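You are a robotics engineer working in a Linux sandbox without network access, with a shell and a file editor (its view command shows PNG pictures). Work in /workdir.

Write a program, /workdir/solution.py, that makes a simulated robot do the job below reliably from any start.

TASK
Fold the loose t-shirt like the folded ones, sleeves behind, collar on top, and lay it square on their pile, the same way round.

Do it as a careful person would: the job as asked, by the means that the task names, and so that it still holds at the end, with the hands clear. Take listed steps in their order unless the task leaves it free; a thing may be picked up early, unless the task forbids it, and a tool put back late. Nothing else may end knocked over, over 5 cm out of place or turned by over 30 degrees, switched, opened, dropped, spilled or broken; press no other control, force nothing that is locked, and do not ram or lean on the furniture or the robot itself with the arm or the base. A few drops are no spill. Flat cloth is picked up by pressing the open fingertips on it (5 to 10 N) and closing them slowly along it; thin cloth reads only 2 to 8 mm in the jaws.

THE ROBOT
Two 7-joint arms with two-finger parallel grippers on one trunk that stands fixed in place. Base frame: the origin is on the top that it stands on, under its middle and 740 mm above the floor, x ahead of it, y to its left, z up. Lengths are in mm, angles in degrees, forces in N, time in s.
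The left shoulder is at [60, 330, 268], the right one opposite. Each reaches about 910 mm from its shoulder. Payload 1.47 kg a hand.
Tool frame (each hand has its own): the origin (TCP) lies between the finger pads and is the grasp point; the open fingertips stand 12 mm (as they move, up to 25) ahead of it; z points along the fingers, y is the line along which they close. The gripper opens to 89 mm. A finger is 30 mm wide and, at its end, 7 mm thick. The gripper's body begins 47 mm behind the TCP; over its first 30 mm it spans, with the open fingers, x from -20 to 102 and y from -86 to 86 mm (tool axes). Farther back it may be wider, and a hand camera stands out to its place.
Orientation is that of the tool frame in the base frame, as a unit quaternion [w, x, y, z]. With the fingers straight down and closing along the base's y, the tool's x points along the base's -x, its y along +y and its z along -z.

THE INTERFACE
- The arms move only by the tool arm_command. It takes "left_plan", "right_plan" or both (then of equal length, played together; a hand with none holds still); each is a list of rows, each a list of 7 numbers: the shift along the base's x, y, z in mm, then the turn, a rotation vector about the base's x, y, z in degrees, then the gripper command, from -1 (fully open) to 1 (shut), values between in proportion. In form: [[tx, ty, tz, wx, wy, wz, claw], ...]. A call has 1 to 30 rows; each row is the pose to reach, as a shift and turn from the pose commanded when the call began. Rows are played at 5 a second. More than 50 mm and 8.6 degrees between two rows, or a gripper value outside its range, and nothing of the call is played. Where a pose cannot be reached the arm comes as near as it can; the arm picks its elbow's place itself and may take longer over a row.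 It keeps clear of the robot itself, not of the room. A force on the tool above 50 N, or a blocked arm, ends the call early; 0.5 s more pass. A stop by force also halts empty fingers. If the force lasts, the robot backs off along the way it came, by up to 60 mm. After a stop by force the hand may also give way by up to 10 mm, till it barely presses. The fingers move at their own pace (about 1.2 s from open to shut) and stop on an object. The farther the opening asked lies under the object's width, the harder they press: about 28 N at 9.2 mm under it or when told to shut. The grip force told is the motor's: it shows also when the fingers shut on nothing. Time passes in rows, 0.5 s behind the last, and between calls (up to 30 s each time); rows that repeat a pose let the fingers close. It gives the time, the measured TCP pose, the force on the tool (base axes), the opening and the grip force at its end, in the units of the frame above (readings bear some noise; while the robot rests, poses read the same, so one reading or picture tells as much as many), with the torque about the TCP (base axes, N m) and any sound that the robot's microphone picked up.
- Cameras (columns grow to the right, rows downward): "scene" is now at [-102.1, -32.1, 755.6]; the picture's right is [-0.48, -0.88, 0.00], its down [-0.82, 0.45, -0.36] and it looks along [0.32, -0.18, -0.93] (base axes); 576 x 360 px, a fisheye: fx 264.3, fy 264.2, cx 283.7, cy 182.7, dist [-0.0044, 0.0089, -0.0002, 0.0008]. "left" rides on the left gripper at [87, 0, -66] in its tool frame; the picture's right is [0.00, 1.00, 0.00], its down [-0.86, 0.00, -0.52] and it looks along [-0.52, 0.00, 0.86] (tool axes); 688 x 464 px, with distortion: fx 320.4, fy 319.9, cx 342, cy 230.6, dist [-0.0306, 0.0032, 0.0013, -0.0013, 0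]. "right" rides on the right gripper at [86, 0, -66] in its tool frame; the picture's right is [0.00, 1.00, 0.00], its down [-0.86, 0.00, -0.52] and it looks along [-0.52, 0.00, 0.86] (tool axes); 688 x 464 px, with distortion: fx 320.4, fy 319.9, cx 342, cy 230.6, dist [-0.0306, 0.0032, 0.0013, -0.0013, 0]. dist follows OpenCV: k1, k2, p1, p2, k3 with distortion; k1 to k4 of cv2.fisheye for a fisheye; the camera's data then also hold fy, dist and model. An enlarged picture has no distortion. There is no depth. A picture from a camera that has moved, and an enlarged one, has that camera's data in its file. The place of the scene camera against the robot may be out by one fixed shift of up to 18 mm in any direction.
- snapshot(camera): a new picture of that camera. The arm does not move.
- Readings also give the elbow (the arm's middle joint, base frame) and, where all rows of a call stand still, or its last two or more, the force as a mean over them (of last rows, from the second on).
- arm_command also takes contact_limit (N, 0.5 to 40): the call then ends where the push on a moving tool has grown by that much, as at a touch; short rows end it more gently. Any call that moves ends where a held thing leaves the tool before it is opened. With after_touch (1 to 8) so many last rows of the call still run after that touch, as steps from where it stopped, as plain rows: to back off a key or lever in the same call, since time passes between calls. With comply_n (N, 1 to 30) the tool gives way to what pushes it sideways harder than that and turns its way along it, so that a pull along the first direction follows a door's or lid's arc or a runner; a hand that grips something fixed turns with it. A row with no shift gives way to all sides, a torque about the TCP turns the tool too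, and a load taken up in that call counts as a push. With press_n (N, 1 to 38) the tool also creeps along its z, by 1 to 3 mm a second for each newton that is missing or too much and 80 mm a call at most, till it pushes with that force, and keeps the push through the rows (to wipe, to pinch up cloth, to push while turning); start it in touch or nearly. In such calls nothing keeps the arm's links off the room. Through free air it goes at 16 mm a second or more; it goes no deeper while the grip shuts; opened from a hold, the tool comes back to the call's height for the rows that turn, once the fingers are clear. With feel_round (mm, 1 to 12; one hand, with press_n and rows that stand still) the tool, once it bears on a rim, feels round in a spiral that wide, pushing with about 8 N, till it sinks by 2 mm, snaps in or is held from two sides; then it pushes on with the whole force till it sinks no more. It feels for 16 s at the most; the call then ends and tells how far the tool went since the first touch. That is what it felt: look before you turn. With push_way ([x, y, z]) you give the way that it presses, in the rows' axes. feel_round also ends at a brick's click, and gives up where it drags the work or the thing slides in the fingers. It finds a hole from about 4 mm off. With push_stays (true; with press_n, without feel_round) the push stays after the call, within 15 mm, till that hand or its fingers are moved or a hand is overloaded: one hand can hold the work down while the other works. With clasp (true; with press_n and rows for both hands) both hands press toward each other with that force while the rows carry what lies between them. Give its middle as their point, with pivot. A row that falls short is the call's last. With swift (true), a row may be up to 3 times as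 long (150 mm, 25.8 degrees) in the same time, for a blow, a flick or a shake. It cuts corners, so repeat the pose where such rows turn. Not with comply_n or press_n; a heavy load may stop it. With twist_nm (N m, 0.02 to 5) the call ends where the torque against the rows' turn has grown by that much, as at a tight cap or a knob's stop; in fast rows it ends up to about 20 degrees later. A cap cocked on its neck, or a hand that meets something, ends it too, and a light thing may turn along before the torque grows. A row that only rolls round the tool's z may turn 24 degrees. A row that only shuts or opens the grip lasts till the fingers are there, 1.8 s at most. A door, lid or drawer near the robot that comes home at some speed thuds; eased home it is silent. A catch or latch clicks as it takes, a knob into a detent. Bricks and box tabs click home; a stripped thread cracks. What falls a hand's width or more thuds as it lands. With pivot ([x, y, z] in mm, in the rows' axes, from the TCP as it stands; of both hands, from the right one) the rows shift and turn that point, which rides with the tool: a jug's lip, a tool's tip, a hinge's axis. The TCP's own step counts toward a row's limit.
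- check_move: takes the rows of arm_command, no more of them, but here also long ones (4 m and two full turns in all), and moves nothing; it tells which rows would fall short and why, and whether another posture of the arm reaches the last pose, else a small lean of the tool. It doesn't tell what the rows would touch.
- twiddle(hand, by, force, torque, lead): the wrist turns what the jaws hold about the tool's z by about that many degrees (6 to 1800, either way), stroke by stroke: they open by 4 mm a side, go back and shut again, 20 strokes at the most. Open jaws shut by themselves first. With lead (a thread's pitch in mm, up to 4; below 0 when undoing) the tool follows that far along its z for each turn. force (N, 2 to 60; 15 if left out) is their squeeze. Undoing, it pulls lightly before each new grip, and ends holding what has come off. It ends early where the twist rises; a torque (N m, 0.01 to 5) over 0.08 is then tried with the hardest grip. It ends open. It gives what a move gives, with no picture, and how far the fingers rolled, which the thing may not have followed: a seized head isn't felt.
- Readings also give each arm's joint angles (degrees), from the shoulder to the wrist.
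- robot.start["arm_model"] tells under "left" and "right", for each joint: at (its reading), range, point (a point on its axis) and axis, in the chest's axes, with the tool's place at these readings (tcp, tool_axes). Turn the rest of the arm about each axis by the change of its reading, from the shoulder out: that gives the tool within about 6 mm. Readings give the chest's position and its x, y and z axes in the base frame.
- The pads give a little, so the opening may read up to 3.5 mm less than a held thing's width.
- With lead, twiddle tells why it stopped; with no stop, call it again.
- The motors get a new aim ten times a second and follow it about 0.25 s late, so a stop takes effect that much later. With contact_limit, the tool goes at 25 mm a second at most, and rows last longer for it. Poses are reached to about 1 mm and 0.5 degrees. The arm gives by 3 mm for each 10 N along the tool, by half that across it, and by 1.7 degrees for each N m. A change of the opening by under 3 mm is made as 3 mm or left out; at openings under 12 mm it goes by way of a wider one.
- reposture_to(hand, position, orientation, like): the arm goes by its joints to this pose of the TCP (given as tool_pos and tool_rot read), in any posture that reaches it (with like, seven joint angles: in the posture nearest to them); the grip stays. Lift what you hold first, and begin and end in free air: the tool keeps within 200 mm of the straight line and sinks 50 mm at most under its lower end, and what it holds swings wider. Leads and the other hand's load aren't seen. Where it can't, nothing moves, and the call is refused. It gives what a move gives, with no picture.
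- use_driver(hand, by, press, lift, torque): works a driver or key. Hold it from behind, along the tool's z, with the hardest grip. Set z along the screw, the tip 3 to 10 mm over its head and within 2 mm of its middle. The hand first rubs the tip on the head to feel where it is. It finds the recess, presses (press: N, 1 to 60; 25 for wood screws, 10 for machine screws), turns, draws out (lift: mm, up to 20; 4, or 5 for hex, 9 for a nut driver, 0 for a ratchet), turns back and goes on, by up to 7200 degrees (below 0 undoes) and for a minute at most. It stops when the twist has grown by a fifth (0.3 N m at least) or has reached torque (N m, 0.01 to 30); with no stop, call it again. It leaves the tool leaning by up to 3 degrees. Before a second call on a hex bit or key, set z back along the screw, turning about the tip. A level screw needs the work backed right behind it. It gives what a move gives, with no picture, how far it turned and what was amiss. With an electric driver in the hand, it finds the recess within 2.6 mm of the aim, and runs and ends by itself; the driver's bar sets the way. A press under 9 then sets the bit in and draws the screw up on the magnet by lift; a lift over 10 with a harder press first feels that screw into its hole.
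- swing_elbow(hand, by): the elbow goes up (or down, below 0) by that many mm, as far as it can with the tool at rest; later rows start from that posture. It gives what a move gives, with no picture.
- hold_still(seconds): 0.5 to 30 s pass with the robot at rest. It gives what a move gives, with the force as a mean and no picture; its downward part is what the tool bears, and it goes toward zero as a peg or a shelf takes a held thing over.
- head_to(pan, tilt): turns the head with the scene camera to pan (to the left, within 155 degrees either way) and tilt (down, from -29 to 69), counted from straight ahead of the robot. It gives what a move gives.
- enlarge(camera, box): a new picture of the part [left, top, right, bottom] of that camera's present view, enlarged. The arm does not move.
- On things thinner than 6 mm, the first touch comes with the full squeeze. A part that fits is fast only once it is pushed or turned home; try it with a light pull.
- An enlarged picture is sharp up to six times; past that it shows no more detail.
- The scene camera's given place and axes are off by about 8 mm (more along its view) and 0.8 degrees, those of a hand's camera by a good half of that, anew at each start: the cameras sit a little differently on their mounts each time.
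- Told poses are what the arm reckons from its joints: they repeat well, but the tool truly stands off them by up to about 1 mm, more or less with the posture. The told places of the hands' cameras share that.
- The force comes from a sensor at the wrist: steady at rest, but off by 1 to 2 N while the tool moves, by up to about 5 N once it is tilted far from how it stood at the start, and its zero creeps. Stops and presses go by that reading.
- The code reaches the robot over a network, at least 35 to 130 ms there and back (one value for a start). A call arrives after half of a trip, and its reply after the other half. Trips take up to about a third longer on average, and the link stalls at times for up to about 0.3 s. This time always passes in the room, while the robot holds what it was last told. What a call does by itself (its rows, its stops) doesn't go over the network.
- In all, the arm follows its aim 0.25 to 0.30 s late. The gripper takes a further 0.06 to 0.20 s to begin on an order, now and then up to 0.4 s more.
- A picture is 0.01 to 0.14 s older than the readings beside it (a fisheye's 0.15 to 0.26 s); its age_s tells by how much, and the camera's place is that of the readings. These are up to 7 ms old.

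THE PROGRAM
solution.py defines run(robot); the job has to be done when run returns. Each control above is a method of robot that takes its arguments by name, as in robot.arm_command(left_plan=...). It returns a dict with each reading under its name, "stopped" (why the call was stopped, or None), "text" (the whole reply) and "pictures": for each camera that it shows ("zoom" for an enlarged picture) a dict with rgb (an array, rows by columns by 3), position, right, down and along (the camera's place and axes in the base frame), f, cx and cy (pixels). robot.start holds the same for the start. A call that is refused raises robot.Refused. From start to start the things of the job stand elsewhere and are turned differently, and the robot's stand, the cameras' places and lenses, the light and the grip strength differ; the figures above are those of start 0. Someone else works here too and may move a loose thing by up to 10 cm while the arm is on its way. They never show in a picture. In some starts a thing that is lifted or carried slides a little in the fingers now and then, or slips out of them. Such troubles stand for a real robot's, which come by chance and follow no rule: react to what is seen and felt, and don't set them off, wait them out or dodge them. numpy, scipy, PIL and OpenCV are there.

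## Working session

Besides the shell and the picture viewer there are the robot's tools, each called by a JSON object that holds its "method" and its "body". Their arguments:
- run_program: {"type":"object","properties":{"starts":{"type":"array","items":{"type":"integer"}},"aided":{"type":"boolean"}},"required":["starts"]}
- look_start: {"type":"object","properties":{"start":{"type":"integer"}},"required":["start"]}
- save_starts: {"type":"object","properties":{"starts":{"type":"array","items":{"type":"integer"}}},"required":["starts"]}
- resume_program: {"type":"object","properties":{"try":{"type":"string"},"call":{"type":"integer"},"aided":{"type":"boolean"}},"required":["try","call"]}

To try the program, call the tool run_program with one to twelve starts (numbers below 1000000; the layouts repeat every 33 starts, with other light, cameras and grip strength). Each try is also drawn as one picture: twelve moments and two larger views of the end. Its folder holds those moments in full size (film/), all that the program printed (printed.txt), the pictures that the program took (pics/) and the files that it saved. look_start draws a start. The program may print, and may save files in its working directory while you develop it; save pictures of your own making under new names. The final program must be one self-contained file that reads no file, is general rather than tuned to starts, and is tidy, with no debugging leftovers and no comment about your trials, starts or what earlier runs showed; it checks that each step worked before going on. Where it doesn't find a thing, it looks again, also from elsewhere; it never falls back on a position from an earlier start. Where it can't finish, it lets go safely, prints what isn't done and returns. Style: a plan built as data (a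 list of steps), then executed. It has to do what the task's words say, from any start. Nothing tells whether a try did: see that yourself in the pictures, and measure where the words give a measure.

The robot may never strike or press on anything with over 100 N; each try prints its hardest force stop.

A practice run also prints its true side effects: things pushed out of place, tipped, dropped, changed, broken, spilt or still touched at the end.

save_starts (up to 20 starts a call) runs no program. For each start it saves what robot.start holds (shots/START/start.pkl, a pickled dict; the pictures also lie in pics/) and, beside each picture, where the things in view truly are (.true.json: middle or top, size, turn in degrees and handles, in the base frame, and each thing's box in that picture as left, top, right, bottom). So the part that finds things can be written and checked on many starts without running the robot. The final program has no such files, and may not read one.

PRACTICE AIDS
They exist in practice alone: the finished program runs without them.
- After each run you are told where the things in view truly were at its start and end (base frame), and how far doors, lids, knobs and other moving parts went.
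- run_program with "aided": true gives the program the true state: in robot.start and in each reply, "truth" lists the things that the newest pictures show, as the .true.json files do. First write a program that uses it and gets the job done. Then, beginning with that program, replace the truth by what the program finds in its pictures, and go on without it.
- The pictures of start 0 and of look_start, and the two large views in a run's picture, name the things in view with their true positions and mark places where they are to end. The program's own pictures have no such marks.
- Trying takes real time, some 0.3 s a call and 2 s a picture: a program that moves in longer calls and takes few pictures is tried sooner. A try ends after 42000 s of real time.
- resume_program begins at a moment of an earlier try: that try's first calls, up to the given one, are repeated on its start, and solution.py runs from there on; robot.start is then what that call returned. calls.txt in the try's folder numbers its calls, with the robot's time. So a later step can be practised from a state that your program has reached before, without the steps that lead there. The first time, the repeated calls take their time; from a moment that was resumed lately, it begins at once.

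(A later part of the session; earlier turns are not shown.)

```bash
cd /workdir; wc -l src/*; cat src/a_head.py src/b_arms.py
```

```text
  202 src/a_head.py
  393 src/b_arms.py
  220 src/c_eye.py
  235 src/d_moves.py
  361 src/e_job.py
    1 src/tune.py
 1412 total
"""Fold the loose t-shirt like the folded ones and lay it on their pile.

The heap is drawn out by a sleeve, stretched between both sleeves and then laid
face down by its hem. Both sides are folded in, the shoulders are folded down to
the hem, and the packet is carried to the pile by its folded edge. A pile that is
in the way or out of both hands' reach is slid aside under the fingertips and pushed
back afterwards. A hand camera measures the shirt before and after every move.

Lengths are in mm, angles in degrees and forces in N, in the robot's base frame.
"""
from collections import namedtuple
from contextlib import suppress
from itertools import product

import cv2
import numpy as np
from scipy import ndimage
from scipy.optimize import least_squares
from scipy.spatial.transform import Rotation

# The robot.
SIDE = {"left": 1, "right": -1}
OTHER = {"left": "right", "right": "left"}
BASE = {hand: np.array([60.0, 330.0 * side]) for hand, side in SIDE.items()}
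OPEN = 89                # widest opening of the fingers
TIP = 25                 # nearly shut fingertips stand this far ahead of the TCP
HOVER = 130              # fingertip height at which work on the table begins and ends
REAR = -150              # no link goes farther back than the head's mast does

# The shirt, flat: (across, along) from the middle of its hem.
SHIRT_LENGTH = 428
HEM_WIDTH = 305
SLEEVE_OUT = 181         # a sleeve that is not tucked in reaches at least this far across
PRINT_TO_COLLAR = 120
SITE_HALF_WIDTH = 245    # the room that it takes to each side
# The shirt, folded.
PILE_WIDTH, PILE_LENGTH, PILE_HEIGHT = 189, 229, 42
STACK_HEIGHT = 58        # of the pile with this shirt on it
PRINT_TO_MIDDLE = 34     # from the middle of the chest print to that of the pile
PACKET_WIDTH, PACKET_LENGTH = 182, 220    # without corners and the collar's tips
LANDING = 60             # how far from the hem the hands lay the shoulders down


class Trouble(Exception):
    """A move could not be made, or did not have its effect."""


class NoWay(Trouble):
    """The arms have no safe way to make a move."""


class Undone(Trouble):
    """The shirt is out of shape and has to be spread out anew."""


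class Lost(Trouble):
    """The shirt is not on the table, so it has to be looked for on the pile."""


# ---------------------------------------------------------------- geometry

def wrap(angle):
    return (angle + 180) % 360 - 180


def direction(angle):
    return np.array([np.cos(np.radians(angle)), np.sin(np.radians(angle))])


def bearing(vector):
    return float(np.degrees(np.arctan2(vector[1], vector[0])))


def norm(vectors):
    return np.linalg.norm(vectors, axis=-1)


def shortfall(value, wanted, tolerance):
    """A cost: 0 down to `wanted`, 1 at `tolerance` below it, and rising fast."""
    return (np.maximum(wanted - value, 0) / tolerance) ** 2


class Frame:
    """A place on the table, with an `along` axis and an `across` axis to its left."""

    def __init__(self, origin, heading):
        self.origin, self.heading = np.asarray(origin, float), wrap(heading)
        self.along, self.across = direction(heading), direction(heading + 90)

    def at(self, across, along):
        return (self.origin + np.multiply.outer(across, self.across)
                + np.multiply.outer(along, self.along))

    def local(self, points):
        offset = points - self.origin
        return offset @ self.across, offset @ self.along

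    def shifted(self, across, along):
        return Frame(self.at(across, along), self.heading)

    def sides(self):
        """Each hand, with the side of this frame (1 for its left) that it is on."""
        return [(hand, side if self.along[0] > 0 else -side) for hand, side in SIDE.items()]


def pile_distance(pile, points):
    """How far the points lie outside the pile's rectangle (negative inside)."""
    across, along = pile.local(points)
    across, along = abs(across) - PILE_WIDTH / 2, abs(along) - PILE_LENGTH / 2
    inside = np.minimum(np.maximum(across, along), 0)
    return np.hypot(np.maximum(across, 0), np.maximum(along, 0)) + inside


def pile_corners(pile):
    return pile.at(np.array([1, 1, -1, -1]) * PILE_WIDTH / 2,
                   np.array([1, -1, 1, -1]) * PILE_LENGTH / 2)


def tool_poses(keys):
    """TCP positions and tool orientations for keys as a Path holds them."""
    keys = np.atleast_2d(keys)
    zero = np.zeros(len(keys))
    lean = Rotation.from_rotvec(np.c_[keys[:, 5], -keys[:, 4], zero], degrees=True)
    yaw = Rotation.from_rotvec(np.c_[zero, zero, keys[:, 3] + 180], degrees=True)
    turn = lean * yaw * Rotation.from_rotvec([0, np.pi, 0])
    return keys[:, :3] - turn.apply([0, 0, TIP]), turn


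class Path:
    """One way for a hand to make a move; `cost` says how much less it is liked.

    A key is [x, y, z, yaw, lean x, lean y, opening]: the place of the fingertips,
    the bearing of the hand's camera, and the angle by which the fingers point off
    the vertical, as a vector on the table.
    """

    def __init__(self, xy, z, yaw, lean=(0, 0), gap=OPEN, cost=0.0):
        self.keys = [np.array([*xy, z, yaw, *lean, gap], float)]
        self.rows = [1]
        self.cost = cost

    def to(self, xy=None, z=None, turn=0, lean=None, gap=None, pace=42, rows=1):
        """Adds a key, reached at `pace` mm a row and in at least `rows` rows."""
        key = self.keys[-1].copy()
        key[3] += turn
        for part, value in ((slice(0, 2), xy), (2, z), (slice(4, 6), lean), (6, gap)):
            if value is not None:
                key[part] = value
        change = key - self.keys[-1]
        self.rows.append(int(np.ceil(max(rows, norm(change[:3]) / pace, norm(change[3:6]) / 8))))
        self.keys.append(key)
        return self

    def arc(self, xy, z, height, steps, lean=(0, 0)):
        """Adds half an ellipse that ends at `xy`, `z`, leaning by `lean` more."""
        start = self.keys[-1]
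        for share in np.arange(1, steps + 1) / steps:
            self.to(start[:2] + (xy - start[:2]) * (1 - np.cos(np.pi * share)) / 2,
                    start[2] + (z - start[2]) * share + height * np.sin(np.pi * share),
                    lean=start[4:6] + np.multiply(lean, share))
        return self

    def down(self, z):
        """Adds coming down to z, in two parts: the second could meet the pile."""
        return self.to(z=max(z, PILE_HEIGHT) + 10).to(z=z, rows=2)

    def settle(self, z):
        """Moves the keys at which the fingertips touch down to the height felt there."""
        planned = self.keys[SHUT_KEY][2]
        for key in self.keys:
            if key[2] == planned:
                key[2] = z

    def release(self, away=(0, 0), stroke=False):
        """Adds letting go and rising with a shift by `away`, or stroking the cloth that way."""
        xy, z = self.keys[-1][:2], self.keys[-1][2]
        self.to(xy + away if stroke else xy, z + 2, gap=20 if stroke else 32, rows=3)
        return self.to(xy + away, z + 40, rows=2).to(z=z + HOVER)


def pinch_path(xy, yaw, lean=(0, 0), surface=0.5, gap=45, cost=0.0):
    """A path that sets the open fingertips on cloth at height `surface` and shuts them."""
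    touch = surface + 15 * np.sin(np.radians(norm(lean)))
    return Path(xy, surface + HOVER, yaw, lean, gap, cost).down(touch).to(gap=0)


DOWN_KEY = 2             # the key at which a path has come down
SHUT_KEY = 3             # the key of a pinch_path at which the fingers have shut


def row_counts(paths):
    """How many rows lead to each key when the paths are played in step."""
    return np.max([path.rows for path in paths], axis=0, initial=1)


def sample(paths, counts, first, last):
    """The rows that take the paths through keys first..last: [path, row, 7]."""
    keys = np.array([path.keys for path in paths])
    return np.stack([keys[:, i] - (keys[:, i] - keys[:, i - 1]) * left / counts[i]
                     for i in range(first, last + 1) for left in range(counts[i])[::-1]], axis=1)


# ---------------------------------------------------------------- arms

# Balls [x, y, z, radius] that cover the head's mast, and a hand in its tool frame.
MAST_BALLS = np.array([[0, 0, 15, 40], [45, 0, 72, 28], [0, 0, 80, 35], [-125, 0, 760, 70]]
                      + [[-0.2 * z, 0, 85 + z, 28] for z in range(60, 660, 60)])
HAND_BALLS = np.array([[0, 0, 8, 17], [0, 0, 8, 17], [0, 22, -45, 24], [0, -22, -45, 24],
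                       [0, 20, -85, 36], [0, -20, -85, 36], [90, 0, -78, 23],
                       [55, 0, -108, 14], [-42, 0, -105, 24], [0, 0, -135, 46],
                       [0, 0, -195, 44], [0, 0, -260, 44]], float)
FINGER_TRAVEL = np.array([0.5, -0.5, 0.45, -0.45] + [0] * 8)
LINK_RADII = np.array([60, 50, 50, 55, 50, 50, 50, 50, 65, 60, 50, 45, 45, 45], float)
RADII = np.r_[LINK_RADII, HAND_BALLS[:, 3]]
SHOULDER, FOREARM, WRIST = slice(0, 8), slice(8, 14), slice(12, 14)
HAND, FINGERS = slice(14, 26), slice(14, 16)
JOINT_MARGINS = np.array([16, 16, 32, 3, 16, 16, 16])
WORST_COST = 30          # no move that costs more is made
ALOFT = 280              # with the fingertips higher, an elbow may be swung in mid-move

# A path with the posture it begins in, the swing that the elbow is kept at (or NaN),
# and the arm's balls along it.
Course = namedtuple("Course", "cost path start swing balls")


def clearance(balls, radii, others, other_radii):
    """The smallest distance between two sets of balls, over their last axis."""
    squares = ((balls ** 2).sum(-1)[..., None] + (others ** 2).sum(-1)[..., None, :]
               - 2 * balls @ np.swapaxes(others, -1, -2))
    return (np.sqrt(abs(squares)) - radii[:, None] - other_radii).min(axis=(-2, -1))


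def wall_clearance(balls, walls):
    """How far an arm's balls keep within the walls behind and ahead."""
    return np.minimum(balls[..., 0] - RADII - walls[0], walls[1] - balls[..., 0] - RADII).min(-1)


class Chain:
    """The kinematics of one arm, for many postures (in radians) at once."""

    def __init__(self, hand, start):
        model, chest = start["arm_model"][hand], np.array(start["chest position"])
        self.hand, self.mirror = hand, -SIDE[hand]
        self.axes = np.array(model["axis"]) / norm(model["axis"])[:, None]
        self.points, self.tcp = chest + model["point"], chest + model["tcp"]
        self.tool = np.array(model["tool_axes"]).T
        self.zero, self.limits = np.radians(model["at"]), np.radians(model["range"]).T
        self.shunned = []        # postures from which a move has not gone as planned

    def forward(self, joints):
        """TCP, tool axes, and a point and the axis of every joint."""
        turn, shift = np.tile(np.eye(3), (len(joints), 1, 1)), np.zeros((len(joints), 3))
        points, axes = [], []
        for axis, point, angle in zip(self.axes, self.points, (joints - self.zero).T):
            points.append(turn @ point + shift)
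            axes.append(turn @ axis)
            turn = turn @ Rotation.from_rotvec(np.outer(angle, axis)).as_matrix()
            shift = points[-1] - turn @ point
        return turn @ self.tcp + shift, turn @ self.tool, np.stack(points, 1), np.stack(axes, 1)

    def elbow(self, points, axes):
        """The elbow's swing about the line from shoulder to wrist, and each joint's part in it."""
        upper, line = points[:, 3] - points[:, 1], points[:, 5] - points[:, 1]
        line *= self.mirror / norm(line)[:, None]
        outward, tangent = np.cross(line, [0, 0, 1]), np.cross(line, upper)
        angle = np.arctan2((upper * outward).sum(1), (tangent * outward).sum(1))
        rates = (np.cross(axes, upper[:, None]) * tangent[:, None]).sum(2) * (np.arange(7) < 3)
        return angle, rates / norm(tangent)[:, None] ** 2

    def solve(self, joints, keys, steps, swing=None):
        """Moves the joints as little as possible to reach the keys, as the robot does.

        With `swing`, the elbow also goes toward that angle (in radians) outward from its
        highest place. Returns the joints and the tool's remaining error.
        """
        places, turns = tool_poses(keys)
        for _ in range(steps):
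            tcp, tool, points, axes = self.forward(joints)
            error = np.c_[(places - tcp) / 1000,
                          (turns * Rotation.from_matrix(tool).inv()).as_rotvec()]
            effect = np.dstack([np.cross(axes, tcp[:, None] - points) / 1000, axes])
            if swing is not None:
                angle, rates = self.elbow(points, axes)
                effect = np.dstack([effect, rates])
                error = np.c_[error, np.clip(swing - angle, -0.11, 0.11)]
            normal = effect.transpose(0, 2, 1) @ effect + 1e-4 * np.eye(error.shape[1])
            change = (effect @ np.linalg.solve(normal, error[..., None]))[..., 0]
            joints = joints + change / np.maximum(abs(change).max(1, keepdims=True) / 0.5, 1)
        return joints, norm(error[:, :6]) * 1000

    def swinging(self, joints, keys, swing):
        """Postures that take the elbow back to its swing in small steps, the tool at rest."""
        steps = [joints]
        for _ in range(4):
            steps.append(self.solve(steps[-1], keys, 3, swing)[0])
        return steps[1:]

    def postures(self, keys):
        """Postures all round the elbow's swing for each key: joints, swings, key indices."""
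        index, swing, branch = np.array(list(product(
            range(len(keys)), range(-60, 61, 10), (1, -1)))).T
        keys, swing = keys[index], np.radians(swing)
        reach = keys[:, :2] - BASE[self.hand]
        azimuth = self.mirror * np.degrees(np.arctan2(reach[:, 1], reach[:, 0]))
        ahead = np.clip((norm(reach) - 500) / 375, -0.5, 0.5) * np.cos(swing)
        aside = np.degrees(np.arctan2(branch * np.sin(swing), branch * ahead))
        tilt = branch * np.degrees(np.arcsin(np.hypot(np.sin(swing), ahead)))
        seeds = np.tile([0.0, 0, 0, 115, 0, 70, 0], (len(keys), 1))
        seeds[:, [0, 1, 2, 6]] = np.c_[azimuth - aside, tilt, aside,
                                       azimuth - self.mirror * keys[:, 3]]
        joints, error = self.solve(np.radians(seeds), keys, 12, swing)
        joints = np.radians(wrap(np.degrees(joints)))
        good = (error < 1) & (joints > self.limits[0]).all(1) & (joints < self.limits[1]).all(1)
        return joints[good], swing[good], index[good]

    def balls(self, joints, gaps):
        """The middles of the balls that cover arm and hand; RADII gives their sizes."""
        tcp, tool, points, axes = self.forward(joints)
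        shoulder, elbow, wrist = points[:, 1], points[:, 3], points[:, 5]
        up, housing, upper, _, fore, pitch, _ = self.mirror * axes.transpose(1, 0, 2)
        links = [shoulder - 250 * up, shoulder - 170 * up, shoulder - 90 * up, shoulder,
                 shoulder + 80 * housing, shoulder + 80 * housing + 110 * upper,
                 shoulder + 120 * upper, shoulder + 210 * upper,
                 elbow, wrist - 290 * fore, wrist - 190 * fore,
                 wrist - 95 * fore - 65 * pitch, wrist - 65 * pitch, wrist]
        hand = HAND_BALLS[:, :3] + np.outer(gaps, FINGER_TRAVEL)[..., None] * [0, 1, 0]
        hand = tcp[:, None] + hand @ tool.transpose(0, 2, 1)
        return np.concatenate([np.stack(links, 1), hand], axis=1)

    def strain(self, joints, balls, walls):
        """The cost of nearing joint limits, singular postures, walls and the robot."""
        margin = np.degrees(np.minimum(joints - self.limits[0], self.limits[1] - joints))
        room = np.min([
            wall_clearance(balls, walls),
            balls[:, FOREARM, 2].min(1) - 140,
            norm(balls[:, -1] - balls[:, 3]) - 194,
            clearance(balls, RADII, MAST_BALLS[:, :3], MAST_BALLS[:, 3]),
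            clearance(balls[:, WRIST], RADII[WRIST], balls[:, :6], RADII[:6]) - 13,
            clearance(balls[:, HAND], RADII[HAND], balls[:, SHOULDER], RADII[SHOULDER])], axis=0)
        return (shortfall(room, 22, 4) + shortfall(margin / JOINT_MARGINS, 1, 0.2).max(1)
                + shortfall(np.hypot(np.sin(joints[:, 1]), np.cos(joints[:, 2])), 0.55, 0.1)
                + shortfall(np.degrees(joints[:, 3]), 50, 5)
                + shortfall(np.degrees(joints[:, 5]), 25, 7))

    def transit(self, start, goals):
        """The balls along the way from one posture to others: [goal, moment, ball, 3]."""
        return np.stack([self.balls(start + share * (goals - start), [OPEN] * len(goals))
                         for share in np.linspace(0, 1, 9)], axis=1)

    def courses(self, paths, counts, now, walls):
        """Follows every path from every posture, and gives the cheapest courses."""
        starts, swings, index = self.postures(np.array([path.keys[0] for path in paths]))
        if not len(index):
            return []
        way = self.transit(now, starts)[:, 1:-1]
        fixed = (np.array([path.cost for path in paths])[index] + 0.25 * norm(starts - now)
                 + sum(8 * (norm((starts - posture)[:, :6]) < 0.6) for posture in self.shunned)
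                 + shortfall(wall_clearance(way, walls).min(1), 12, 3)
                 + np.minimum(shortfall(way[:, :, FINGERS, 2].min((1, 2)), 100, 15), 6))
        trial = np.tile(np.arange(len(index)), 3)
        swings = np.r_[swings * np.nan, swings, swings * 0]
        fixed, worst, joints, trace = fixed[trial] + 3 * np.isfinite(swings), 0, starts[trial], []
        for key in range(len(counts)):
            for keys in sample(paths, counts, key, key).transpose(1, 0, 2):
                keys = keys[index[trial]]
                joints, error = self.solve(joints, keys, 3)
                trace.append(self.balls(joints, keys[:, 6]))
                worst = np.maximum(worst, self.strain(joints, trace[-1], walls) + error ** 2)
            held = np.isfinite(swings) & (keys[:, 2] > ALOFT)
            if key and held.any():
                joints[held] = self.swinging(joints[held], keys[held], swings[held])[-1]
            alive = fixed + worst < WORST_COST
            if not alive.any():
                return []
            trial, swings, fixed, worst, joints, *trace = (
                values[alive] for values in (trial, swings, fixed, worst, joints, *trace))
        return [Course(fixed[i] + worst[i], paths[index[trial[i]]], starts[trial[i]], swings[i],
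                       np.array([balls[i] for balls in trace]))
                for i in np.argsort(fixed + worst)[:24]]


class Arms:
    """Chooses among paths and postures, and plays them on the robot."""

    def __init__(self, robot):
        self.robot, self.reading = robot, robot.start
        self.chains = {hand: Chain(hand, robot.start) for hand in SIDE}
        self.walls = (REAR, np.inf)
        self.aim = {hand: self.measured(hand) for hand in SIDE}
        self.courses = {}

    def measured(self, hand):
        """The key at which the hand stands."""
        turn = Rotation.from_quat(np.roll(self.reading[hand + "_tool_rot"], -1))
        fingers = turn.apply([0, 0, 1])
        lean = direction(bearing(fingers)) * np.degrees(np.arccos(np.clip(-fingers[2], -1, 1)))
        upright = Rotation.from_rotvec([-lean[1], lean[0], 0], degrees=True) * turn
        return np.array([*(self.reading[hand + "_tool_pos"] + TIP * fingers),
                         bearing(upright.apply([1, 0, 0])), *lean, self.gap(hand)])

    def gap(self, hand):
        return self.reading[hand + "_finger_gap"]

    def holds(self, hand):
        return 1.8 < self.gap(hand) < 16

    def force(self, hand):
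        return np.array(self.reading[hand + "_force"])

    def joints(self, hand):
        return np.radians(self.reading[hand + "_joint angles"])

    def rank(self, options):
        """The safe pairs of courses for {hand: paths}; a hand without paths is parked."""
        counts = row_counts([path for paths in options.values() for path in paths])
        left, right = (
            self.chains[hand].courses(options.get(hand, [Path((340, 420 * side), 300, 0)]),
                                      counts if hand in options else [1],
                                      self.joints(hand), self.walls)
            for hand, side in SIDE.items())
        pairs = []
        for one, other in product(left, right):
            apart = clearance(one.balls, RADII, other.balls, RADII).min()
            cost = one.cost + other.cost + shortfall(apart, 30, 5)
            if cost < WORST_COST:
                pairs.append((cost, {"left": one, "right": other}, list(options)))
        return pairs

    def choices(self, *alternatives):
        """The ways to make a move, best first. Less liked paths are weighed only at need."""
        costs = [path.cost for options in alternatives for paths in options.values()
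                 for path in paths]
        for limit in (1, 4, np.inf):
            liked = [{hand: [path for path in paths if path.cost <= limit]
                      for hand, paths in options.items()} for options in alternatives]
            ranked = sorted((pair for options in liked if all(options.values())
                             for pair in self.rank(options)), key=lambda pair: pair[0])
            if max(costs, default=0) <= limit or ranked and ranked[0][0] < limit + 5:
                return ranked

    def stage(self, *alternatives):
        """Brings the hands to the start of the best paths on offer, and returns those."""
        for _, courses, working in self.choices(*alternatives)[:40]:
            if all(self.reposture(hand, courses[hand].path.keys[0], courses[hand].start)
                   for hand in self.order(courses, working)):
                self.courses = {hand: courses[hand] for hand in working}
                paths = {hand: courses[hand].path for hand in working}
                if any(abs(self.gap(hand) - path.keys[0][6]) > 5 for hand, path in paths.items()):
                    self.send({hand: path.keys[:1] for hand, path in paths.items()})
                return paths
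        raise NoWay("the arms have no safe way to make the move")

    def order(self, courses, working):
        """The order in which the hands go to their starts, so that they do not meet."""
        way = {hand: self.chains[hand].transit(self.joints(hand), course.start[None])[0]
               for hand, course in courses.items()}
        room = {hand: min(clearance(way[hand][1:], RADII, way[other][0], RADII).min(),
                          clearance(way[hand][-1], RADII, way[other], RADII).min())
                for hand, other in OTHER.items()}
        first = max(room, key=room.get)
        if room[first] < 15 and working:
            self.park()
        return first, OTHER[first]

    def reposture(self, hand, key, joints):
        """Goes to the key through free air. False if the robot refuses."""
        if (abs(joints - self.joints(hand)).max() < 0.15
                and norm(wrap(key - self.aim[hand])[:6]) < 0.5):
            return True
        places, turns = tool_poses(key)
        try:
            reply = self.robot.reposture_to(
                hand=hand, position=places[0].tolist(), like=np.degrees(joints).tolist(),
                orientation=np.roll(turns.as_quat()[0], 1).tolist())
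        except self.robot.Refused:
            return False
        self.take(reply, {hand: key})
        return True

    def take(self, reply, aims, may_stop=False):
        """Notes a move's reply, and checks that the hands came to their aims."""
        self.reading = reply
        self.aim.update(aims)
        short = [hand for hand, key in aims.items() if norm(self.measured(hand)[:3] - key[:3]) > 12]
        if reply["stopped"] or short:
            self.aim.update({hand: self.measured(hand) for hand in aims})
            if may_stop and reply["stopped"]:
                return
            for hand in set(short) & set(self.courses):
                if "left the tool" not in (reply["stopped"] or ""):
                    self.chains[hand].shunned.append(self.courses[hand].start)
            raise Trouble(reply["stopped"] or "a hand fell short of its aim")

    def send(self, rows, **limits):
        """Plays {hand: keys}, one row for each key."""
        for first in range(0, max(map(len, rows.values())), 30):
            plans, aims = {}, {}
            for hand, keys in rows.items():
                keys = np.array(keys[first:first + 30])
                (place, turn), (places, turns) = tool_poses(self.aim[hand]), tool_poses(keys)
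                plans[hand + "_plan"] = np.c_[
                    places - place, (turns * turn.inv()).as_rotvec(degrees=True),
                    np.clip(1 - 2 * keys[:, 6] / OPEN, -1, 1)].tolist()
                aims[hand] = keys[-1]
            self.take(self.robot.arm_command(**plans, **limits), aims, may_stop=bool(limits))

    def play(self, paths, first=1, last=None, **limits):
        """Takes {hand: path} in step through keys first..last, steadying the elbows aloft."""
        counts = row_counts(paths.values())
        last = len(counts) - 1 if last is None else last
        for key in range(first, last + 1):
            steadied = [hand for hand, course in self.courses.items() if hand in paths
                        and np.isfinite(course.swing) and paths[hand].keys[key][2] > ALOFT]
            if steadied or key == last:
                self.send(dict(zip(paths, sample(paths.values(), counts, first, key))), **limits)
                first = key + 1
            for hand in steadied:
                for joints in self.chains[hand].swinging(self.joints(hand)[None], self.aim[hand],
                                                         self.courses[hand].swing):
                    self.reposture(hand, self.aim[hand], joints[0])

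    def here(self, hand):
        """A path that begins where the hand is."""
        x, y, z, yaw, *lean, gap = self.aim[hand]
        return Path((x, y), z, yaw, lean, gap)

    def descend(self, paths):
        """Brings staged paths down, stopping gently at a touch. False if there was one."""
        self.play(paths, last=DOWN_KEY - 1)
        self.play(paths, DOWN_KEY, DOWN_KEY, contact_limit=15)
        return not self.reading["stopped"]

    def press(self, paths, force):
        """Plays staged paths until their fingertips bear on the cloth with `force`."""
        unloaded = {hand: self.force(hand)[2] for hand in paths}
        self.descend(paths)
        for _ in range(30):
            excess = {hand: self.force(hand)[2] - unloaded[hand] - force for hand in paths}
            fixes = {hand: self.here(hand).to(z=self.aim[hand][2] + np.clip(over / 2, -2.5, 3))
                     for hand, over in excess.items() if not -0.35 <= over / force <= 0.6}
            if not fixes:
                break
            if any(self.aim[hand][2] < paths[hand].keys[SHUT_KEY][2] - 22 for hand in fixes):
                raise Trouble("the fingertips found nothing to bear on")
            self.play(fixes)
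        for hand, path in paths.items():
            path.settle(self.aim[hand][2])

    def pinch(self, paths):
        """Plays staged pinch paths until the fingers have shut on cloth."""
        self.press(paths, 7)
        self.play(paths, SHUT_KEY, SHUT_KEY)
        if not all(map(self.holds, paths)):
            raise Trouble("the fingers caught no cloth")

    def pull_taut(self, paths, key):
        """Moves the hands toward a key until the cloth is taut, and keeps that span after."""
        self.play(paths, key, key, contact_limit=4)
        if not all(map(self.holds, paths)):
            raise Trouble("the cloth slipped out of the fingers")
        for hand, path in paths.items():
            way = (path.keys[key] - path.keys[key - 1])[:2]
            shift = self.aim[hand][:2] - path.keys[key][:2] - 3 * way / norm(way)
            for later in path.keys[key:]:
                later[:2] += shift

    def put_back(self, paths):
        """Takes the hands back along their paths, from where they are to where they pinched."""
        counts = row_counts(paths.values())
        rows = sample(paths.values(), counts, SHUT_KEY + 1, len(counts) - 1)
        aims = np.array([self.aim[hand] for hand in paths])
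        reached = norm((rows - aims[:, None])[..., :3]).sum(0).argmin()
        if any(map(self.holds, paths)):
            self.send(dict(zip(paths, rows[:, reached::-1])))

    def park(self):
        self.stage({})

    def let_go(self):
        """Lowers whatever is held, opens the fingers and lifts them clear."""
        self.courses = {}
        held = list(filter(self.holds, SIDE))
        if held:
            with suppress(Trouble):
                self.play({hand: self.here(hand).to(z=min(self.aim[hand][2], 110), gap=0)
                           for hand in held})
        with suppress(Trouble):
            self.play({hand: self.here(hand).to(gap=max(self.gap(hand), 45)) for hand in SIDE})
        with suppress(Trouble):
            self.play({hand: self.here(hand).to(z=max(self.aim[hand][2], HOVER + PILE_HEIGHT))
                       for hand in SIDE})
        if any(self.gap(hand) < 30 or self.measured(hand)[2] < HOVER for hand in SIDE):
            raise Trouble("a hand has not come clear")
```

```bash
cd /workdir; cat src/d_moves.py
```

```text
# ---------------------------------------------------------------- moves
# Each function gives {hand: paths}: the ways in which one move can be made.

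def shared_out(pair, inset):
    """The ways in which the hands can share two tips without crossing by much."""
    pair = [tip.shifted(0, -inset) for tip in pair]
    return [dict(zip(SIDE, (one, other))) for one, other in (pair, pair[::-1])
            if one.origin[1] > other.origin[1] - 110]


def turns_over(tips, middle):
    """Whether a shirt that lies round `middle` turns over as it is laid flat by these tips."""
    line = Frame(tips["right"].origin, bearing(tips["left"].origin - tips["right"].origin))
    return line.local(middle)[0] > 0


def drawing_out(hand, tip, surface, tail):
    """Lifts the shirt by a tip and lays it out in a line, from `tail` to that frame's right."""
    paths = []
    for yaw, tilt, reach in product((0, 180, 40, -40, 140, -140), (0, 15, -15, 28), (0, 30)):
        lean = reach * direction(bearing(tail.origin - BASE[hand]))
        skew = wrap(2 * yaw) / 2
        path = pinch_path(tip.at(0, -20), tip.heading + yaw, tilt * direction(tip.heading + skew),
                          surface, cost=abs(skew) / 9 + abs(tilt) / 5 + reach / 30)
        path.to(tip.at(0, -70), surface + 170, lean=(0, 0))
        path.to(tail.at(-10, 0), 455, wrap(tail.heading - tip.heading), lean)
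        paths.append(path.to(tail.at(40, 0), 405).to(tail.at(-395, 0), 16, lean=(0, 0)).release())
    return {hand: paths}


TAUT_KEY = SHUT_KEY + 2  # toward this key, stretching and laying pull the cloth taut


def stretching(tips, site, table_end):
    """Hangs the shirt between two tips and lays it down with its lower edge open."""
    span = np.clip(norm(tips["left"].origin - tips["right"].origin) - 60, 210, 400)
    far = min(table_end - 45, 450) - site.origin[0]
    options = {hand: [] for hand in SIDE}
    for (hand, side), yaw, stoop in product(SIDE.items(), (0, 180, 35, -35), (0, 25)):
        tip, out = tips[hand], side * 235
        path = pinch_path(tip.at(0, -13), tip.heading + yaw, surface=2.5,
                          cost=stoop / 25 + 3 * (yaw % 180 > 0))
        path.to(site.at(side * span / 2, 380 - site.origin[0]), 355,
                wrap(site.heading + side * 90 - tip.heading))
        path.to(site.at(out, 380 - site.origin[0]), pace=4.5)
        path.to(site.at(out, far - 240), 335, lean=-stoop * site.along)
        path.to(site.at(out, far - 20), 130, lean=(0, 0))
        options[hand].append(path.to(site.at(out, far), 25).release())
    return options


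def laying_flat(tips, site, table_end, walled):
    """Lifts the shirt by two neighbouring corners and draws it flat, the rest trailing.

    Where there is no wall, it is drawn in over the table's edge.
    """
    line = tips["left"].origin - tips["right"].origin
    span, turn = np.clip(norm(line) - 50, 210, 260), wrap(site.heading + 90 - bearing(line))
    end = table_end - site.origin[0]
    if walled:
        way = [(end - 55, 435, 25), (end - 65, 395, 25), (355, 365, 10), (130, 125, -10)]
    else:
        way = [(end + 50, 395, 15), (end + 50, 175, 0), (end - 60, 55, 0)]
    options = {hand: [] for hand in SIDE}
    yaws, tilts = (90, -90, 60, -60, 120, -120), (0, 15, -15)
    for (hand, side), yaw, tilt in product(SIDE.items(), yaws, tilts):
        tip = tips[hand]
        path = pinch_path(tip.at(0, -18), tip.heading + yaw, tilt * direction(tip.heading + yaw),
                          cost=abs(tilt) / 5 + abs(abs(yaw) - 90) / 7)
        path.to(site.at(side * span / 2, 260), 425, turn, (0, 0))
        path.to(site.at(side * 141, 260), pace=4.5)
        for along, z, lean in way:
            path.to(site.at(side * 142, along), z, lean=lean * site.along)
        path.to(site.at(side * 143, 24), 15, lean=-22 * site.along)
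        options[hand].append(path.release(10 * site.along))
    return options


def folding_side(body, side, sleeve, hem):
    """Folds one side of the shirt on to the back; `sleeve` and `hem` are where it is held."""
    options = {hand: [] for hand in SIDE}
    for (hand, hand_side), flip, tilt in product(SIDE.items(), (0, 180), (0, -12, 12, -20)):
        (across, along), slack = (sleeve, 22 - 4 * side) if hand_side == side else (hem, 13)
        target = PILE_WIDTH + slack - across
        path = pinch_path(body.at(side * across, along), body.heading + flip, tilt * body.along,
                          cost=abs(tilt) / 5)
        path.arc(body.at(side * target, along), 13, 0.44 * (across - target), 8)
        options[hand].append(path.release())
    return options


def folding_half(body, length, pull, cost):
    """Folds the shoulders down to the hem, after drawing the shirt along by `pull`."""
    grip = length - 40
    options = {hand: [] for hand in SIDE}
    for (hand, side), skew, stoop in product(SIDE.items(), (0, 15), (0, 15)):
        outward = body.heading + side * (90 - skew)
        path = pinch_path(body.at(side * 74, grip), outward, -4 * direction(outward),
                          surface=1, gap=66, cost=cost + skew / 8 + stoop / 5)
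        path.to(body.at(side * 77, grip + pull), 25, pace=25)
        path.arc(body.at(side * 77, pull + LANDING), 22, 120, 12, -stoop * body.along)
        options[hand].append(path.release(-25 * body.along, stroke=True))
    return options


def sliding(way, surface):
    """For each hand: sets the spread fingertips on the first frame and leads it along `way`."""
    paths = []
    for yaw, tilt in product((0, 90, 180, -90), (0, 14, -14, 26, -26)):
        touch = surface - 13 + 0.27 * abs(tilt)
        path = Path(way[0].origin, surface + HOVER, way[0].heading + yaw,
                    tilt * direction(way[0].heading + yaw), cost=yaw % 180 / 45 + abs(tilt) / 7)
        path.down(touch)
        for last, place in zip(way, way[1:]):
            path.to(place.origin, turn=wrap(place.heading - last.heading),
                    lean=tilt * direction(place.heading + yaw), pace=18)
        paths.append(path.to(z=surface + HOVER))
    return [{hand: paths} for hand in SIDE]


def pushing(pile, goal):
    """For each hand: pushes the pile at its foot to `goal`, which lies on one of its axes."""
    way = Frame(pile.origin, bearing(goal.origin - pile.origin))
    distance = norm(goal.origin - pile.origin)
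    face = -(PILE_LENGTH if abs(way.along @ pile.along) > 0.7 else PILE_WIDTH) / 2
    paths = []
    for flip, tilt, aside in product((0, 180), (18, 26, 10, 0), (0, 30, -30)):
        touch = face - 15 + 0.26 * tilt
        path = Path(way.at(aside, touch - 25), HOVER + PILE_HEIGHT, way.heading + flip,
                    tilt * way.along, cost=abs(tilt - 18) / 3 + abs(aside) / 7)
        path.down(0.27 * tilt - 10)
        path.to(way.at(aside, touch + distance), pace=14).to(way.at(aside, touch + distance - 25))
        paths.append(path.to(z=HOVER + PILE_HEIGHT))
    return [{hand: paths} for hand in SIDE]


def turning_round(packet, goal):
    """Slides the packet to `goal` while it turns, either way round."""
    middle, half = (packet.origin + goal.origin) / 2, (packet.heading + goal.heading) / 2
    return [options for turn in (0, 180)
            for options in sliding([packet, Frame(middle, half + turn), goal], 8)]


def carrying(fold, target, stoop, recline):
    """Hangs the packet from the ends of its folded edge and lays it on the pile, collar first.

    `fold` and `target` lie in the middle of that edge and head for the collar. The fingers
    point that way by `stoop` as the packet touches down, and by `recline` at the end.
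    """
    turn, top = wrap(target.heading - fold.heading), PILE_HEIGHT
    lifted, entry = fold.shifted(0, 60), target.shifted(0, PILE_LENGTH + 15)
    over = target.shifted(0, PILE_LENGTH / 2)
    way = [(lifted, 170, 0), (lifted, top + 255, 0)]
    way += [(Frame(lifted.origin + share * (over.origin - lifted.origin),
                   fold.heading + share * turn), top + 255, 0) for share in (1 / 3, 2 / 3, 1)]
    way += [(entry, top + 245, stoop), (entry, top + 205, stoop),
            (target.shifted(0, PILE_LENGTH - 60), top + 168, stoop),
            (target.shifted(0, 18), top + 20, recline)]
    options = {hand: [] for hand in SIDE}
    tilts = (4, 4), (15, 15), (-8, -8), (4, 25), (15, 38), (4, -15)
    lags = (0, 0.6) if abs(turn) > 10 else (0,)
    for (hand, side), (tilt, later), lag in product(fold.sides(), tilts, lags):
        cost = (abs(tilt - 4) / 8 + abs(later - tilt) / 12 + lag * abs(turn) / 10
                + stoop / 60 + abs(recline - 20) / 25)
        path = pinch_path(fold.at(side * 76, 14), fold.heading + side * 90,
                          -side * tilt * fold.across, surface=4, gap=56, cost=cost)
        heading = fold.heading
        for (place, z, lean), slant in zip(way, np.interp(range(9), (1, 4), (tilt, later))):
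            path.to(place.at(side * 78, 0), z, (1 - lag) * wrap(place.heading - heading),
                    lean * place.along - side * slant * place.across, pace=25)
            heading = place.heading
        options[hand].append(path.release(-max(recline, 15) * target.along))
    return options


def carries(fold, goal):
    """All ways to carry the packet so that its middle comes to lie on `goal`."""
    target = goal.shifted(0, -PILE_LENGTH / 2)
    leans = (0, 20), (0, 0), (0, -20), (25, 20), (45, 20), (25, 0), (45, 0)
    return [carrying(fold, target, stoop, recline) for stoop, recline in leans]


# ---------------------------------------------------------------- room to work

def folding_site(table_end, walled):
    """The frame at the hem of the flat shirt."""
    return Frame((np.clip(table_end - (505 if walled else 420), 55, 115), 0), 0)


def packet_place(table_end, walled):
    """Where the packet is best carried from; it then heads about as the pile does."""
    if walled:
        return Frame((table_end - 175, 0), 0)
    return Frame((min(table_end - 175, 285), 0), 180)


def berth(pile):
    """The nearest place for the pile beside the flat shirt that both hands can reach."""
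    x, y = pile.origin
    skew = wrap(2 * pile.heading) / 2
    heading = pile.heading - np.clip(skew - np.clip(skew, -8, 8), -15, 15)
    nearest = SITE_HALF_WIDTH + pile_corners(Frame((0, 0), heading))[:, 1].max()
    return Frame((np.clip(x, 315, 345), np.sign(y) * np.clip(abs(y), nearest, 385)), heading)


def way_round_base(start, goal):
    """A way between two places of the pile that keeps it clear of the arm's base."""
    near, far = sorted((start, goal), key=lambda place: place.origin[0])
    return [start, Frame((far.origin[0], near.origin[1]), near.heading), goal]


def next_push(pile, home, tolerance):
    """The pile's next shift toward home: across, unless that is within tolerance, then along.

    Near an arm's base it stays a little farther off than it stood, to keep the shirt clear.
    """
    base = min(BASE.values(), key=lambda place: norm(place - home.origin))
    margin = np.clip(120 - pile_distance(Frame(home.origin, pile.heading), base), 0, 19)
    across, along = pile.local(home.origin + margin * direction(bearing(home.origin - base)))
    return (across, 0) if abs(across) > min(tolerance, abs(along)) else (0, along)


def drawing_line(pile, table_end, walled):
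    """Where the tail of the drawn-out shirt should lie, to keep it off the pile."""
    lines = []
    for x, y in product(range(250, int(table_end) - (150 if walled else 100), 20),
                        range(30, 311, 20)):
        tail = Frame((x, y), 0)
        line = tail.at(np.linspace(0, -400, 12), -25)
        reach = min(norm(line - base).min() for base in BASE.values())
        lines.append((abs(x - 330) / 40 + abs(y - 150) / 100 + shortfall(reach, 300, 15)
                      + shortfall(pile_distance(pile, line).min(), 130, 15), tail))
    return min(lines, key=lambda line: line[0])[1]
```

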